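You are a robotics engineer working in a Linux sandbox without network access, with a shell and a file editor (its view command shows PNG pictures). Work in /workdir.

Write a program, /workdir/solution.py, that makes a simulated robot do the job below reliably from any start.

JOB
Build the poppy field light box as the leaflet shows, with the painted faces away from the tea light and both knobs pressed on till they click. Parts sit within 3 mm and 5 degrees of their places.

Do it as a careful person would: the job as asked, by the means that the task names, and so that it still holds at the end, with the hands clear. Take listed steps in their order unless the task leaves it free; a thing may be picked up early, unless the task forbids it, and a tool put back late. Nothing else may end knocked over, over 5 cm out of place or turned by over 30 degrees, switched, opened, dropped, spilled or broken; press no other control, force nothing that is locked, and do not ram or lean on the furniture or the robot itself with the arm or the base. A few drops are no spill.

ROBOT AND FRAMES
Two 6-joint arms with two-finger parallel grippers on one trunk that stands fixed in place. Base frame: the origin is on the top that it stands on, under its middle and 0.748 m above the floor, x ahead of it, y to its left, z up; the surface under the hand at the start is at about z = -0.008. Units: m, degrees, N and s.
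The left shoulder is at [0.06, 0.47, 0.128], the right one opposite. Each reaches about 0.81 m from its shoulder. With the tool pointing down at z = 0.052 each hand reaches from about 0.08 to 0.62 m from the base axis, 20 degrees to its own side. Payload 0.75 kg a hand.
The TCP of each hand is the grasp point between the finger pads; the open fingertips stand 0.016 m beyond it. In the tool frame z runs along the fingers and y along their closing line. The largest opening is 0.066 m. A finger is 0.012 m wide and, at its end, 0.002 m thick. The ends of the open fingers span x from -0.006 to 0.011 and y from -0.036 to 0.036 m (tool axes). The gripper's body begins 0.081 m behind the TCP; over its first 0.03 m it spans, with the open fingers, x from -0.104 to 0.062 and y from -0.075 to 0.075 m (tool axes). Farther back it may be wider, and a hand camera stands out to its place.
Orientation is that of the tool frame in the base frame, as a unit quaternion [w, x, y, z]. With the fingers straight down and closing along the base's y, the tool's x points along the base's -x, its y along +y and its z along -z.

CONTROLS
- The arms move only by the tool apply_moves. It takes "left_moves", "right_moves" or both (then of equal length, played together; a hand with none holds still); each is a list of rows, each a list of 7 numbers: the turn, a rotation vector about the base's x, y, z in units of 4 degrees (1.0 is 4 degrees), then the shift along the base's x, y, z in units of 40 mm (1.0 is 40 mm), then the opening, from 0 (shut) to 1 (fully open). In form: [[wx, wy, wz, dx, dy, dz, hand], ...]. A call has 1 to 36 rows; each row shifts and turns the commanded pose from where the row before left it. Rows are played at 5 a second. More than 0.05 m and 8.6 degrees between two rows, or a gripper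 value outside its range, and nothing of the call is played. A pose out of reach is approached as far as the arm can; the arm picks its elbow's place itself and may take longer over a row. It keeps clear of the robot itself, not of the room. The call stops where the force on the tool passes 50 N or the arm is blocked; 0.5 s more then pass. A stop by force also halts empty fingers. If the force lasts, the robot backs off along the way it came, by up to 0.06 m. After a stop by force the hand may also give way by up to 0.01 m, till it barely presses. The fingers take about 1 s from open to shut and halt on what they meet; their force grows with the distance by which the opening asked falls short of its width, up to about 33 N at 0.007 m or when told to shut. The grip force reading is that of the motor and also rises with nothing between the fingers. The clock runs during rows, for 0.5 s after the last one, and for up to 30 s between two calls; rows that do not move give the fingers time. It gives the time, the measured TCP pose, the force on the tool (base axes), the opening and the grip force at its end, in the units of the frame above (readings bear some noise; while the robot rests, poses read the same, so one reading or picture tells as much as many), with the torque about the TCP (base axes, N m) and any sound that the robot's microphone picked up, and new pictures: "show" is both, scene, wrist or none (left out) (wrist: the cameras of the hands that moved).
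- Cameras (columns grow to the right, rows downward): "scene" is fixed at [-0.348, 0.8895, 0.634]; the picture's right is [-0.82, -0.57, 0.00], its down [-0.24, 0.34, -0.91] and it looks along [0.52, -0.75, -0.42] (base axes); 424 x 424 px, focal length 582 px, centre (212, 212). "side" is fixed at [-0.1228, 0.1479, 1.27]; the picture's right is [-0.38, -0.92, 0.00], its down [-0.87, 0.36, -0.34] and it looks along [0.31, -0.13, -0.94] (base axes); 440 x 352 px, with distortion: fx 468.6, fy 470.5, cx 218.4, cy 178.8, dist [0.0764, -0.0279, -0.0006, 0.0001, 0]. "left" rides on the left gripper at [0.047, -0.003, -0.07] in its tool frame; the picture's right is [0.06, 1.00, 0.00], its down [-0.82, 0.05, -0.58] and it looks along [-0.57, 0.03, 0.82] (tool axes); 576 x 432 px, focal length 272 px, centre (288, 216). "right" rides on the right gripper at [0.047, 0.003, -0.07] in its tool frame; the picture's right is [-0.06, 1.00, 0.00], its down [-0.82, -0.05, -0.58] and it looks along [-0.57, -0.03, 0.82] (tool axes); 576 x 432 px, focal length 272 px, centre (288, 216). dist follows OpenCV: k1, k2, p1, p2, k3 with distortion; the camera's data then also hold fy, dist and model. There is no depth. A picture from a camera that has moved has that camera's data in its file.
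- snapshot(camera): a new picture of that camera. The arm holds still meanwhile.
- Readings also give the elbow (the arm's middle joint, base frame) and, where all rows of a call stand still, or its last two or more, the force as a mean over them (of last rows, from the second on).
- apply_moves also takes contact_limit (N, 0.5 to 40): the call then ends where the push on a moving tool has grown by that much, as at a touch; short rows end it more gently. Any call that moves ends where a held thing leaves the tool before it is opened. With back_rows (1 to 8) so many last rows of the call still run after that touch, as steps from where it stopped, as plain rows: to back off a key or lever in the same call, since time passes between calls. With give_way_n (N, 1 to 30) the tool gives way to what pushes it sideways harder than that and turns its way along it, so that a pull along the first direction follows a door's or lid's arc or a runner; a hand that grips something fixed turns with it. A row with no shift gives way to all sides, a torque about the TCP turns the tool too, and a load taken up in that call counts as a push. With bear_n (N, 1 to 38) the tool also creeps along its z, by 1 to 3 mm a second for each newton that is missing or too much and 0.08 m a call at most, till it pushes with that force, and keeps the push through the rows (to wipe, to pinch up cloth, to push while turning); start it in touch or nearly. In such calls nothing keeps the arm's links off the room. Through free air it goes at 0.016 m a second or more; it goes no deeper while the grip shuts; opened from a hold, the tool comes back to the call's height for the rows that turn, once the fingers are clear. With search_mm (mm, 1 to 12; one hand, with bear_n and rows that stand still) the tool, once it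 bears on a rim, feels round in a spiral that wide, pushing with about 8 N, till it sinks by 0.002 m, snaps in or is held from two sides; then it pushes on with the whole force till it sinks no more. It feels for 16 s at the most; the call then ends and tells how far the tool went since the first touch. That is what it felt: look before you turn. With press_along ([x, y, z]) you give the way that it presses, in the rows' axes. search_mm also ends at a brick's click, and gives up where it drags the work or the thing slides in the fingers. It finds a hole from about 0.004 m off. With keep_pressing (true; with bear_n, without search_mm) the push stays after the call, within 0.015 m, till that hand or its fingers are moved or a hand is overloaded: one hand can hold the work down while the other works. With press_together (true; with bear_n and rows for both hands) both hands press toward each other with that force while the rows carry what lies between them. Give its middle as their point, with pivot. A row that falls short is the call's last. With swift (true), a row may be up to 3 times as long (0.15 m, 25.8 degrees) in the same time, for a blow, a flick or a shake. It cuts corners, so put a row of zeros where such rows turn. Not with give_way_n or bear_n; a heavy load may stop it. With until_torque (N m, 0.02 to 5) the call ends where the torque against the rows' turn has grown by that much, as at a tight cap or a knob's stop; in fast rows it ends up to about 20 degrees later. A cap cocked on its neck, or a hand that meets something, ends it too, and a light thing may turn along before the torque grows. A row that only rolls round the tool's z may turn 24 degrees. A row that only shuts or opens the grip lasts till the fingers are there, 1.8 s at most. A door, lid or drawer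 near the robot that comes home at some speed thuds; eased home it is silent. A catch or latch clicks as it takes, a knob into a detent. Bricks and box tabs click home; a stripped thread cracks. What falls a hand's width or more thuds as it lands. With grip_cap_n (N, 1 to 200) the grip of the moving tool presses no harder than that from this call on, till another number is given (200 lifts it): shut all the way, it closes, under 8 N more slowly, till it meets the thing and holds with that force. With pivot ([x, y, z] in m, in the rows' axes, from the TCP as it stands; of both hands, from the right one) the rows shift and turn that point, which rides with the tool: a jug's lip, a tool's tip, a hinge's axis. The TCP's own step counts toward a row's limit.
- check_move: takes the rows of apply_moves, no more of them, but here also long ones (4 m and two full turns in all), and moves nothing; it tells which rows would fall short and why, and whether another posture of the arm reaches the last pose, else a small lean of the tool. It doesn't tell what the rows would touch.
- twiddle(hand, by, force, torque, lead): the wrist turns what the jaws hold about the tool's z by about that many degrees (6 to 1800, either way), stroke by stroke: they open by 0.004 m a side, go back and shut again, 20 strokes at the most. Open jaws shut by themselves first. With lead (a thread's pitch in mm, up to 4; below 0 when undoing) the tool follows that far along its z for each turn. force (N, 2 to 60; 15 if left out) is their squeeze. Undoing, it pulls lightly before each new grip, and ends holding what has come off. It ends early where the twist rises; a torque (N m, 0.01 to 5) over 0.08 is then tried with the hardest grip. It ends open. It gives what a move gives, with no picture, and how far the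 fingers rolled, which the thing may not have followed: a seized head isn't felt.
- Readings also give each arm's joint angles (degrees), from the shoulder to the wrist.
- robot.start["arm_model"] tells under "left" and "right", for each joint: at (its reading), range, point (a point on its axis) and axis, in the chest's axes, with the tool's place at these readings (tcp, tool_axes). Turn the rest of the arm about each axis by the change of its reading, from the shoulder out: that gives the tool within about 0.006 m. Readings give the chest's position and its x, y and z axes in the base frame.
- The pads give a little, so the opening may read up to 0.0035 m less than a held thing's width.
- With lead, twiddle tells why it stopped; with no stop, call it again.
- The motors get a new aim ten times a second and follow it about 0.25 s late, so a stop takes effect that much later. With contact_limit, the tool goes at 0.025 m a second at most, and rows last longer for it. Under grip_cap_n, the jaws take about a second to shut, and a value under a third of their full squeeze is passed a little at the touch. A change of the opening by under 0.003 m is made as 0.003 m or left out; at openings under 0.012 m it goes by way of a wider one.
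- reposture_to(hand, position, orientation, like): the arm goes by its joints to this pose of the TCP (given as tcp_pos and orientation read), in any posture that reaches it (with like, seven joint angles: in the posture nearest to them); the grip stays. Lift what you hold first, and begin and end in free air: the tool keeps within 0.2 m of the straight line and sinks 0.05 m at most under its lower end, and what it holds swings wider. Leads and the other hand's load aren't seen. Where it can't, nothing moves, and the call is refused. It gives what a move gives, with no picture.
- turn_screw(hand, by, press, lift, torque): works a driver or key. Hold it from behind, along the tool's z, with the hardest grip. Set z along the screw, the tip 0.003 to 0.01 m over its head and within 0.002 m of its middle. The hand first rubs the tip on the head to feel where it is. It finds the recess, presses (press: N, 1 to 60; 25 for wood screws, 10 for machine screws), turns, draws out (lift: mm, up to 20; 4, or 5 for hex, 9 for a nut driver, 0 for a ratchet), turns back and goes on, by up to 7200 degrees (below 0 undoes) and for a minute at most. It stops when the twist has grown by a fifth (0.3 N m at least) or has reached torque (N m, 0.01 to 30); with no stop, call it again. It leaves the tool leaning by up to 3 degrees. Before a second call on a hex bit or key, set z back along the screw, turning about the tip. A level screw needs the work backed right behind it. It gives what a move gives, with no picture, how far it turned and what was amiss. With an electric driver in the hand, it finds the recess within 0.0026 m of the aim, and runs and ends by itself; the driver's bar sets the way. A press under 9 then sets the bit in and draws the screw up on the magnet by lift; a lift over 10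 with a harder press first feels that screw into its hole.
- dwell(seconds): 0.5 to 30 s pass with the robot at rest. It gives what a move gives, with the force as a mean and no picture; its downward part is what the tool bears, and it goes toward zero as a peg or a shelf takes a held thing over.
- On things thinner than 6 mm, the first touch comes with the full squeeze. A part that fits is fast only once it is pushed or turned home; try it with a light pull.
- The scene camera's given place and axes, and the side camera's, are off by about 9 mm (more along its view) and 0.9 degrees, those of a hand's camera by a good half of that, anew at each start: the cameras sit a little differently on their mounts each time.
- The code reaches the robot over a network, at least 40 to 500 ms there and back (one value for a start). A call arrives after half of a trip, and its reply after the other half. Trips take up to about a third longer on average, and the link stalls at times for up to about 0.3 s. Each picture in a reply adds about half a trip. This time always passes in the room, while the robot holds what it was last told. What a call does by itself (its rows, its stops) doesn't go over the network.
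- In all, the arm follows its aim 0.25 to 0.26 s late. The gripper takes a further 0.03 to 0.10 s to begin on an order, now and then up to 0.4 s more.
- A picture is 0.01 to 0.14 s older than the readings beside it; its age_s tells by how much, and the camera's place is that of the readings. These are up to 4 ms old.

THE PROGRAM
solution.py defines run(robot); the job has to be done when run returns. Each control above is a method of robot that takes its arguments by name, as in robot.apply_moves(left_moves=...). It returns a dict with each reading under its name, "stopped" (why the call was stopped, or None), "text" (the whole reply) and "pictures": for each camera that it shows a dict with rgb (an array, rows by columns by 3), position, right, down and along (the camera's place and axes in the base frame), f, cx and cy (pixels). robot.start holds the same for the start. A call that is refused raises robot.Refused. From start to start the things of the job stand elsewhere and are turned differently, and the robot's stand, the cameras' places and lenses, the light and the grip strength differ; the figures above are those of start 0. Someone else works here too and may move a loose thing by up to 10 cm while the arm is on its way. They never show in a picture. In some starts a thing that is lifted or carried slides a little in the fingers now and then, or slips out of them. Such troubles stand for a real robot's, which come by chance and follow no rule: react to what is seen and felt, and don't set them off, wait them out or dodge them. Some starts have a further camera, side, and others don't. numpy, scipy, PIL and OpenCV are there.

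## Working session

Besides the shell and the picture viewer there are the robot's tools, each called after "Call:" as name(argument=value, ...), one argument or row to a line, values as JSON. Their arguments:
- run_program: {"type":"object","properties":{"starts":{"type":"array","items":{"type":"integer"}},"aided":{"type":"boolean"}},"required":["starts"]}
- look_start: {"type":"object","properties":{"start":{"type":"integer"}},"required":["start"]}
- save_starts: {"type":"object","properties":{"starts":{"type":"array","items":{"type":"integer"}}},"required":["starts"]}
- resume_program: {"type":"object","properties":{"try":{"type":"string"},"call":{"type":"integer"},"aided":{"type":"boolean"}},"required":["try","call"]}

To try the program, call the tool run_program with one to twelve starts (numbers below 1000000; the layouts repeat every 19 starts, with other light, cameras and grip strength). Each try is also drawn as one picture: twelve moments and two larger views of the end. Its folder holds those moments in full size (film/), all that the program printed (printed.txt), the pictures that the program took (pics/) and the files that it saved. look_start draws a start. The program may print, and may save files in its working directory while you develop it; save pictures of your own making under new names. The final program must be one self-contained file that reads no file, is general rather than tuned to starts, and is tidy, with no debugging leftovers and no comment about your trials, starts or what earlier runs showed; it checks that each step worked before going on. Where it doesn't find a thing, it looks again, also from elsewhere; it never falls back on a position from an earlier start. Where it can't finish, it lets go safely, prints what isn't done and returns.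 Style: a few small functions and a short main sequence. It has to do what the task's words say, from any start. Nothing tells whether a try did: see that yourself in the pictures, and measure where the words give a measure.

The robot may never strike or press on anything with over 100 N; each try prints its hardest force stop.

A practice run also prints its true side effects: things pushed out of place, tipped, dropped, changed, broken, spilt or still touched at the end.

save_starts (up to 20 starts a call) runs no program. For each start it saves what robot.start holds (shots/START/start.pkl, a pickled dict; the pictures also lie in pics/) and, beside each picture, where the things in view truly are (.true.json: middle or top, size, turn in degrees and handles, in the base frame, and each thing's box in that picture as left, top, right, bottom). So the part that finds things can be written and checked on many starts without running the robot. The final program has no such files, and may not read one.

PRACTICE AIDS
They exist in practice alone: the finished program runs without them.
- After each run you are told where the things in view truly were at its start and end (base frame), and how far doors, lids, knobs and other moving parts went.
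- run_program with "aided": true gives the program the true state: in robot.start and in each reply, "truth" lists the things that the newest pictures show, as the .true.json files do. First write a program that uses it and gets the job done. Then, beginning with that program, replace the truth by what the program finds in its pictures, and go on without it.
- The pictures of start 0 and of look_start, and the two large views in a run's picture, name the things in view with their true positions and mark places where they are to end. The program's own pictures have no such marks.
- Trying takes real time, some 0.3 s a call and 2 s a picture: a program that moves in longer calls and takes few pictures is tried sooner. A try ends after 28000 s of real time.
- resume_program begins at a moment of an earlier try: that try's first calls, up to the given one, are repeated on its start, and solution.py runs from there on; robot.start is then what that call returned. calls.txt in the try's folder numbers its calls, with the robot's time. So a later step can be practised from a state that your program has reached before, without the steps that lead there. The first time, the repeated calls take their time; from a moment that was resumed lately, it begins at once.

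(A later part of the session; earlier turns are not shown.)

```bash
cd /workdir && cat src/h_handle.py src/z_main.py; cat dev/wrap.py
```

```text
# ---------------------------------------------------------------- handling

def sliding(part, degrees, mm):
    """The uncertainty of a held part: the pads leave it free to shift and turn between them."""
    pinch = inv(part.local) @ HANDLING[part.shape].pinch
    return spread((0.12 + degrees / 20, degrees, 0.08), (mm, 0.05, mm), pinch)


def search(kit, part):
    """Finds a thing that is not where it was last seen."""
    centre = part.pose()[:2, 3] if part.parent else kit.tray.local[:2, 3]
    part.known = False
    near, far = (kit.left, kit.right) if centre[1] > 60 else (kit.right, kit.left)
    for arm, middle, size in (near, centre, 110), (kit.right, (280, -200), 220), (far, (280, 0), 220):
        if not (arm.load or part.known):
            if not arm.other().load:
                park(arm.other())
            find(kit, arm, [part], middle, size, 3)
    if not part.known:
        raise Trouble(f'the {part.name} was not found')


def pick(kit, arm, part, grasp):
    how = HANDLING[part.shape]
    park(arm.other())
    travel(arm, arm.solve(part.pose() @ grasp @ BACK), min(66, how.width + SLACK + 10))
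    part.loosen(resting(part, 4, 1.5) if part.parent is kit.table else spread(1, 1))
    if not locate(part, [snap(arm)]):
        part.known = part.parent is kit.rack
        raise Trouble(f'the {part.name} has moved')
    tool = part.pose() @ grasp
    glide(arm, tool @ shift(z=-22), grip=how.width + SLACK)
    settle(arm, tool @ shift(z=-22), how.pinch[None, :3, 3], 1.5, 2)
    glide(arm, tool, 7)
    settle(arm, tool, how.pinch[None, :3, 3], 0.7, 3)
    arm.squeeze(0, grip_cap_n=how.force)
    if not -4.5 < arm.opening - how.width < 2.5 or arm.opening < 0.8:
        let_go(arm, part)
        raise Trouble(f'the {part.name} was missed')
    held = inv(grasp)
    held[[X, Z], 3] = part.pose_in(arm.tool)[[X, Z], 3]
    part.hang(arm.tool, held, spread((1, 2, 0.6), (1.5, 0.6, 1.5), inv(held) @ how.pinch))
    arm.load = part
    glide(arm, shift(z=16) @ arm.tool.pose(), 4)
    rise(arm, CRUISE - part.pose()[2, 3])


def let_go(arm, part):
    arm.load = None
    arm.squeeze(HANDLING[part.shape].width + 7)
    glide(arm, arm.tool.pose() @ shift(z=-25), 6)
    glide(arm, arm.tool.pose() @ shift(z=-30))


def watch(kit, arm, part, place, heights):
    """Brings the other hand's camera to where it best sees the held part on its way down to the place."""
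    postures = arm.solve(np.array(down(*heights)) @ place @ inv(part.local))
    here, saved = arm.q, kit.save()
    part.loosen(sliding(part, 3, 3))
    kit.base.loosen(resting(kit.base, 1, 2))

    def merit(view):
        total = 0
        for arm.q in postures[[0, -1]]:
            total += information(view, [part, kit.base]) / 2
        arm.q = here
        return total

    arm.claims = list(postures)
    try:
        look(arm.other(), place[:3, 3] + (0, 0, heights[-1] / 2 + 15), merit, (170, 300), (8, 50), shoot=False)
    finally:
        arm.claims = []
        kit.restore(saved)


def check_base(kit, views):
    """Updates the base's pose; a base that has been moved is found again."""
    for degrees, mm in (0.25, 0.4), (2.5, 4):
        kit.base.loosen(resting(kit.base, degrees, mm))
        if locate(kit.base, views) or sum(len(view.edges_of(kit.base)) for view in views) < 40:
            return
    if not spot(kit, kit.base, views[0], kit.base.local[:2, 3], 110):
        kit.base.known = False
    raise Trouble('the base has moved')


def measure(kit, arm, part, own=False):
    """Updates the poses of the base and of the held part."""
    views = [snap(each) for each in (arm.other(), arm)[:1 + own]]
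    check_base(kit, views)
    saved = kit.save()
    for degrees, mm in (2.5, 2), (10, 6):
        part.loosen(sliding(part, degrees, mm))
        if locate(part, views):
            return
    kit.restore(saved)
    raise Trouble(f'the {part.name} is not seen in the hand')


def offset(part, place):
    """How far the part's foot is from the place, at the most: sideways and upwards."""
    pose = part.pose()
    if part.shape in (LIGHT, KNOB):
        pose = pose @ turn(Z, -heading(inv(place) @ pose))
    foot = part.shape.skin[part.shape.skin[:, 2] == 0]
    misses = carry(pose, foot) - carry(place, foot)
    return norm(misses[:, :2], axis=1).max(), misses[:, 2].max()


def lower(arm, part, place, tolerance=None):
    """Brings the held part to the place: trimmed to the tolerance where it is free, else slowly."""
    tool = place @ inv(part.local)
    glide(arm, tool, 8 if tolerance else 3.5, free=bool(tolerance))
    if tolerance:
        reach = part.shape.skin[:, 0].max() * (part.shape not in (LIGHT, KNOB))
        settle(arm, tool, carry(part.local, np.array([(-reach, 0, 0), (reach, 0, 0)])), tolerance)


def enter(kit, arm, part, parent, way):
    """Leads the held part along its way, given in the parent's frame. False as soon as it is seen to catch."""
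    lower(arm, part, shift(z=2) @ parent.pose() @ way[0][0], 1.2)
    measure(kit, arm, part, own=True)
    lower(arm, part, parent.pose() @ way[0][0], 0.5)
    for stage in way[1:]:
        for pose in stage:
            lower(arm, part, parent.pose() @ pose, 1 if len(stage) > 3 and part.shape is WALL else None)
        measure(kit, arm, part)
        if max(offset(part, parent.pose() @ stage[-1])) > 3:
            return False
    return True


def fit(kit, arm, part, parent, seat):
    """Lowers the held part into its seat, or onto a free spot, and lets go."""
    if parent is kit.table:
        way = [[shift(z=7) @ seat], [shift(z=0.3) @ seat]]
    else:
        way = [[seat @ pose for pose in stage] for stage in HANDLING[part.shape].way]
    place, hover, drop = parent.pose() @ seat, way[0][0][2, 3] - seat[2, 3], way[-1][-1][2, 3] - seat[2, 3]
    heights = np.linspace(hover + 4, max(hover + 16, CRUISE - place[2, 3]), 12)
    postures = arm.solve(np.array(down(*heights)) @ place @ inv(part.local))
    top = np.isfinite(strain(postures)).cumsum().argmax()
    travel(arm, postures[top])
    watch(kit, arm, part, place, np.linspace(drop, heights[top], 6))
    measure(kit, arm, part)
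    for _ in range(5):
        if enter(kit, arm, part, parent, way):
            part.hang(parent, seat, spread(1, (0.7, 0.7, 3)) if parent.shape else resting(part, 3, 2))
            return let_go(arm, part)
        glide(arm, shift(z=hover + 3 - (part.pose()[2, 3] - place[2, 3])) @ arm.tool.pose(), 6)
    raise Trouble(f'the {part.name} does not go in')


def press(kit, part, point, force):
    """Presses straight down on a point of the part with the tips of the shut fingers. True if something clicks."""
    tips = shift(*carry(part.pose(), np.array([point]))[0])
    tools = np.array([tips @ turn(Z, bearing) @ turn(Y, tilt) @ turn(Z, roll) @ DOWN @ shift(z=-TIP)
                      for tilt in (0, 8, 16, 24, 32) for bearing in ROUND for roll in range(0, 360, 45)])
    options = []
    for arm in kit.arms:
        postures = arm.solve(np.array(down(0, 35))[:, None] @ tools)
        costs = strain(postures).sum(0) + 12 * (1 + tools[:, 2, 2])
        able = np.isfinite(costs)
        if able.any():
            gaps = clearance(arm, postures[:, able], 0, [part], alone=True).min(0)
            options += zip(costs[able] + np.exp(1 - gaps / 3), itertools.repeat(arm), tools[able])
    cost, arm, tool = min(options, key=lambda option: option[0], default=(np.inf, None, None))
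    if cost > 9:
        raise Trouble(f'no way to press the {part.name}')
    park(arm.other())
    travel(arm, arm.solve(shift(z=35) @ tool), 0)
    check_base(kit, [snap(arm)])
    tool = shift(*carry(part.pose(), np.array([point]))[0] - tips[:3, 3]) @ tool
    glide(arm, shift(z=4) @ tool, 6)
    settle(arm, shift(z=4) @ tool, np.array([(0, 0, TIP)]), 0.7)
    reply = arm.send([arm.aim] * 10, 0, bear_n=force, press_along=[0, 0, -1])
    arm.send(arm.solve(np.array(down(*range(4, 50, 5))) @ arm.parent.local @ arm.links(arm.aim + arm.local)[-1]), 0)
    arm.anchor(arm.solve(shift(z=35) @ tool))
    park(arm)
    return 'click' in reply['text']


def inspect(kit, part, seat, view=None):
    """Measures a part that has been let go over its seat. Returns its offset."""
    for arm in kit.arms * 2:
        if view is None:
            park(arm.other())
            view = look(arm, part.middle(), lambda view: information(view, [part, kit.base]), (160, 280), (8, 70))
        check_base(kit, [view])
        if len(view.edges_of(part)) > 25 and locate(part, [view]):
            return offset(part, kit.base.pose() @ seat)
        view = None
    part.known = False
    raise Trouble(f'the {part.name} is not seen in its place')


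def install(kit, part, seat):
    for attempt in range(8):
        try:
            if not kit.base.known:
                search(kit, kit.base)
            if not part.known:
                search(kit, part)
            if not any(arm.load for arm in kit.arms):
                arm, grasp, parent, place = plan(kit, part, seat)
                pick(kit, arm, part, grasp)
            fit(kit, arm, part, parent, place)
            if parent is not kit.base:
                locate(part, [snap(arm.other())])
                park(arm)
                continue
            aside, above = inspect(kit, part, place, snap(arm.other()))
            park(arm)
            if part.shape is KNOB:
                for force in 20, 36:
                    if press(kit, part, (0, 0, 25), force):
                        break
                part.loosen(spread(1, (0.5, 0.5, 3)))
                inspect(kit, part, place)
            return
        except Trouble:
            for each in kit.arms:
                if each.load:
                    each.squeeze(0)
                    if each.opening < HANDLING[part.shape].width * 0.4:
                        raise
                    rise(each, CRUISE - part.pose()[2, 3])
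    raise Trouble(f'the {part.name} is not in its place')


def steps(kit):
    yield kit.light, shift(0, 54, 10)
    for k, panel in enumerate(kit.panels):
        yield panel, shift(0, ROD_Y + 40 - 20 * k, DECK - 12)
    sides = sorted((-ROD_X, ROD_X), key=lambda x: -(kit.base.pose() @ (x, ROD_Y, 0, 1))[1])
    for wall, x in zip(sorted(kit.walls, key=lambda wall: -wall.local[1, 3]), sides):
        yield wall, shift(x, ROD_Y, DECK) @ turn(Z, 90)
    yield kit.roof, shift(0, ROD_Y, WALL_TOP)
    for knob, x in zip(kit.knobs, sides):
        yield knob, shift(x, ROD_Y, ROOF_TOP)


def run(robot):
    kit = Kit(robot)
    survey(kit)
"""dev wrapper: logs calls and the state at each picture"""
import sys,time,pickle,traceback,importlib,os
sys.path.insert(0,'/workdir/dev')
import numpy as np, prog, dbg
from prog import *
T0=time.time(); C0=time.process_time()
class Log:
    def __init__(s,robot): s._r=robot; s.start=robot.start; s.Refused=robot.Refused; s.n=0; s.clock=0; s.pics=0
    def __getattr__(s,name):
        if name.startswith('_'): raise AttributeError(name)
        f=getattr(s._r,name)
        def g(**kw):
            o=f(**kw); s.n+=1; s.clock=o.get('clock',s.clock); s.pics+=name=='snapshot'
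            extra=[l for l in o['text'].split('\n') if l and not l.startswith(('left','right','clock','chest','hardest','stops so'))] if name!='snapshot' else []
            if extra: out('   !',s.n,extra)
            CALLS.append((s.n,name,kw,{k:v for k,v in o.items() if k!='pictures'})); return o
        return g
CALLS=[]; R=None; F=None; EV=[0]
def out(*a,show=False):
    print(*a,file=F,flush=True)
    if show: print(*a)
class Pk(pickle.Pickler):
    def persistent_id(s,o):
        if isinstance(o,Log): return 'robot'
        if isinstance(o,Shape): return next(k for k,v in vars(prog).items() if v is o)
class Un(pickle.Unpickler):
    robot=None
    def persistent_load(s,k): return s.robot if k=='robot' else getattr(prog,k)
def dump(fn,o):
    with open(fn,'wb') as f: Pk(f).dump(o)
def load(fn,robot=None):
    u=Un(open(fn,'rb')); u.robot=robot; return u.load()
prog.View.__getstate__=lambda s:{**s.__dict__,'cache':{},'rgb':s.rgb.astype(np.uint8)}
prog.View.__setstate__=lambda s,d:s.__dict__.update(d,rgb=np.float32(d['rgb']))
def hook(name,after=None,before=None):
    f=getattr(prog,name)
    def g(*a,**k):
        x=before(*a,**k) if before else None
        r=f(*a,**k)
        if after: after(r,x,*a,**k)
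        return r
    setattr(prog,name,g)
def b_locate(body,views,guesses=(),*a,**k):
    EV[0]+=1; dump(f'ev{EV[0]:03d}.pkl',(body,views,guesses,a,k)); return time.process_time()
def a_locate(r,t,body,views,guesses=None,*a,**k):
    out(f'  ev{EV[0]:03d} c{R.n}','+'.join(v.arm.side[0] for v in views),'G%d'%len(guesses) if guesses else '','ok ' if r else 'BAD',dbg.say(body,body.parent),'on',body.parent and body.parent.name,'n',[len(v.edges_of(body)) for v in views],f'{time.process_time()-t:.1f}s')
def setup(robot):
    global R,F
    R=Log(robot); F=open('dev.txt','w')
    hook('locate',a_locate,b_locate)
    hook('settle',lambda r,n,*a,**k: out(f'  settle {r:.2f} in {R.n-n}'),lambda *a,**k:R.n)
    hook('travel',lambda r,x,arm,goal,*a,**k: out(f'  travel c{R.n}',arm.side,arm.q.round(0),'err',(arm.q-goal).round(1)))
    ini=Trouble.__init__
    Trouble.__init__=lambda s,m:(out('  TROUBLE',R.n,m),ini(s,m))[0]
    return R
def finish():
    pickle.dump(CALLS,open('calls.pkl','wb')); out(f'calls {R.n} pics {R.pics} sim {R.clock:.0f} real {time.time()-T0:.0f} cpu {time.process_time()-C0:.0f}',show=True)
def truth_of(body):
    key={'base':'grooved','tea light':'tea light','roof':'roof','side wall':'side wall','knob':'knob','blue panel':'blue sky','purple panel':'purple hill','yellow panel':'wheat','red panel':'poppy p','green panel':'grass'}.get(body.name)
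    ts=[t for t in (CALLS[-1][3].get('truth') or []) if key and key in t['name']] if CALLS else []
    if not ts: return None
    c=carry(body.pose(),body.shape.middle[None])[0]
    return min(ts,key=lambda t:norm(np.array(t['centre'])*1000-c))
def main(robot):
    import json
    cfg=json.load(open('/workdir/dev/cfg.json'))
    R=setup(robot)
    def lo(r,x,arm,part,place,tol=None):
        d=inv(place)@part.pose(); out(f' lower c{R.n} z{(inv(arm.scene.base.pose())@place)[2,3]:.1f} err',d[:3,3].round(1),np.degrees(twist_of(d)[:3]).round(1))
    hook('lower',lo)
    hook('offset',lambda r,x,part,place: out(f' OFFSET c{R.n} {part.name} aside {r[0]:.1f} above {r[1]:.1f}'))
    hook('press',lambda r,x,kit,part,point,force: out(f' PRESS c{R.n} {part.name} {force} click {r}'))
    def pl(r,x,kit,part,seat):
        arm,g,par,p=r[:4]; out(f'PLAN c{R.n}',part.name,arm.side,'tilt %.0f/%.0f'%tuple(np.degrees(np.arccos(-.99999*(q@g)[2,2])) for q in (part.pose(),par.pose()@p)),par.name,p[:3,3].round())
    hook('plan',pl)
    def me(r,x,kit,arm,part,*a,**k):
        out(f' measure c{R.n} in base',part.pose_in(kit.base)[:3,3].round(1),'in tool',part.local[:3,3].round(1))
    hook('measure',me)
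    sq=Arm.squeeze
    def squeeze(s,grip,**k):
        r=sq(s,grip,**k); out(f' squeeze c{R.n} {grip} -> {s.opening:.1f} F',r[s.side+'_finger_force']); return r
    Arm.squeeze=squeeze
    try:
        if cfg.get('state'):
            kit,done,start=load(cfg['state'],R); R.start=start; R.n=int(cfg['state'].split('state')[-1][:-4])
        else:
            kit=Kit(R); done=0
            prog.survey(kit)
            for b in kit.things(): out(dbg.say(b))
            for a in kit.arms: out(a.local,a.sag,a.play)
        todo=list(steps(kit))
        for i in range(done,cfg.get('upto',99)):
            dump(f'state{R.n}.pkl',(kit,i,R.start))
            if i>=len(todo): break
            out(f'STEP {i} c{R.n}',todo[i][0].name)
            prog.install(kit,*todo[i])
        out('END')
    except Exception: out(traceback.format_exc()); print(traceback.format_exc()[-300:])
    finish()
```

```bash
cd /workdir; cat dev/sim.py dev/build.sh dev/brief.sh dev/sol_wrap.py dev/sub.py
```

```text
"""kinematic dry run of the planner on the true layouts"""
from dbg import *
import os,json,sys,time,glob
def make(n):
    class R:
        start=pickle.load(open(f'/workdir/shots/{n}/start.pkl','rb'))
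        def snapshot(s,camera): return s.start
    kit=Kit(R()); T={}
    for f in glob.glob(f'/workdir/shots/{n}/pics/*.true.json'):
        for t in json.load(open(f))['things']: T[t['name'],tuple(t['centre'])]=t
    T=list(T.values()); z0=[t for t in T if t['name']=='grooved base'][0]['foot_top_z'][0]*1000; kit.table.local=shift(z=z0)
    def get(name): return [t for t in T if name in t['name']]
    def P(t,z): return shift(t['centre'][0]*1000,t['centre'][1]*1000,z)@turn(Z,t['yaw'])
    def put(b,p,par=None): b.hang(par or kit.table,p,spread(.1,.3)); b.known=True
    put(kit.base,P(get('grooved')[0],0)); put(kit.tray,P(get('case parts')[0],0)); put(kit.rack,P(get('cut-out')[0],0)); kit.rack.shape=RACK
    put(kit.leaflet,P(get('leaflet')[0],0)@shift(y=-96.5)); put(kit.light,P(get('tea light')[0],6)); put(kit.roof,P(get('roof')[0],6))
    for b,c in zip(kit.panels,PAINTS): put(b,inv(kit.rack.local)@P(get(c+' ')[-1] if c!='yellow' else get('wheat')[0],6),kit.rack); b.name=c
    for b,t in zip(kit.walls,get('side wall')): put(b,P(t,6)@turn(Z,90))
    for b,t in zip(kit.knobs,get('knob')): put(b,P(t,6) if t['tilt']<40 else P(t,6)@shift(-12,0,8)@turn(Y,83.2))
    for a in kit.arms: a.q=a.solve(shift(280,300*a.sign,270)@turn(Z,-35*a.sign)@DOWN); kit.covariance[a.slot]*=.01; kit.covariance[a.camera.slot]*=.01
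    return kit
def follow(s,path,grip=None,free=True):
    assert np.isfinite(path).all(); s.q=path[-1]
    if grip is not None: s.grip=s.opening=grip
def squeeze(s,grip,**k): s.grip=grip; s.opening=grip if grip else HANDLING[CUR[0].shape].width
Arm.send=lambda s,aims,grip,**k:{'text':'click'}
Arm.anchor=lambda s,q:follow(s,[q])
Arm.follow=follow; Arm.squeeze=squeeze; CUR=[0]
def loc(body,views,*a,**k):
    N.append(sum(len(v.edges_of(body)) for v in views)); return True
prog.locate=loc; N=[]
P0=prog.plan
def plan_(kit,part,seat):
    t=time.time(); r=P0(kit,part,seat); arm,g,par,pl=r; a=(part.pose()@g)[2,2]; b=(par.pose()@pl@g)[2,2]
    print(f"{part.name[:2]}:{arm.side[0]}{np.degrees(np.arccos(-a*.99999)):.0f}/{np.degrees(np.arccos(-b*.99999)):.0f}"+('' if par is kit.base else '>'+str(pl[:2,3].round().astype(int))),end=' ',flush=True); return r
prog.plan=plan_
ini=Trouble.__init__; Trouble.__init__=lambda s,m:(print('[',m,']',end=' '),ini(s,m))[0]
if __name__=='__main__':
  for n in map(int,sys.argv[1:]):
    kit=make(n); t=time.time(); print(n,end=': ')
    try:
        for i,(part,seat) in enumerate(list(steps(kit))):
            CUR[0]=part
            if i<int(os.environ.get('FROM',0)): part.hang(kit.base,seat,spread(.1,.1))
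            else: install(kit,part,seat)
    except Trouble as e: print('FAILED',end='')
    print(f'{time.time()-t:.0f}s')
#!/bin/bash
cd /workdir/src && cat [a-z]_*.py > /workdir/dev/prog.py
#!/bin/bash
# brief.sh run : key lines of each start's log
for d in /workdir/runs/$1*; do echo "== $d"; grep -E "STEP|PLAN|TROUBLE|OFFSET|PRESS|BAD|!|END|Error" $d/dev.txt | python -c "
import sys,re
o=''
for l in sys.stdin:
    l=l.strip()
    if l.startswith('STEP'): o+='\n'+l[5:]+': '
    elif l.startswith('PLAN'): o+=re.sub(r'PLAN c\d+ .* (l|r)(?:eft|ight) tilt (\S+) (\w+).*',r'[\1 \2 \3] ',l)
    elif l.startswith('OFFSET'): o+=re.sub(r'.*aside (\S+) above (\S+)',r'\1/\2 ',l)
    elif 'BAD' in l: o+=re.sub(r'(ev\d+) .*BAD (\w+).*match (\S+) .*n \[(.*)\].*',r'<\1 \2 \3 n\4> ',l)
    else: o+='{'+l[:150]+'} '
print(o[:${2:-3000}])"; done
import os, sys
os.environ['OMP_NUM_THREADS']=os.environ['OPENBLAS_NUM_THREADS']='1'
sys.path.insert(0,'/workdir/dev')
import wrap
def run(robot): wrap.main(robot)
def sub(fn, a, b, n=1):
    fn='/workdir/'+fn; s=open(fn).read(); assert s.count(a)>=1, (fn,a); open(fn,'w').write(s.replace(a,b) if n==0 else s.replace(a,b,n))
def swap(fn, start, end, new):
    fn='/workdir/'+fn; s=open(fn).read(); a=s.index(start); b=s.index(end,a+1) if end else len(s); open(fn,'w').write(s[:a]+new+s[b:])
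```

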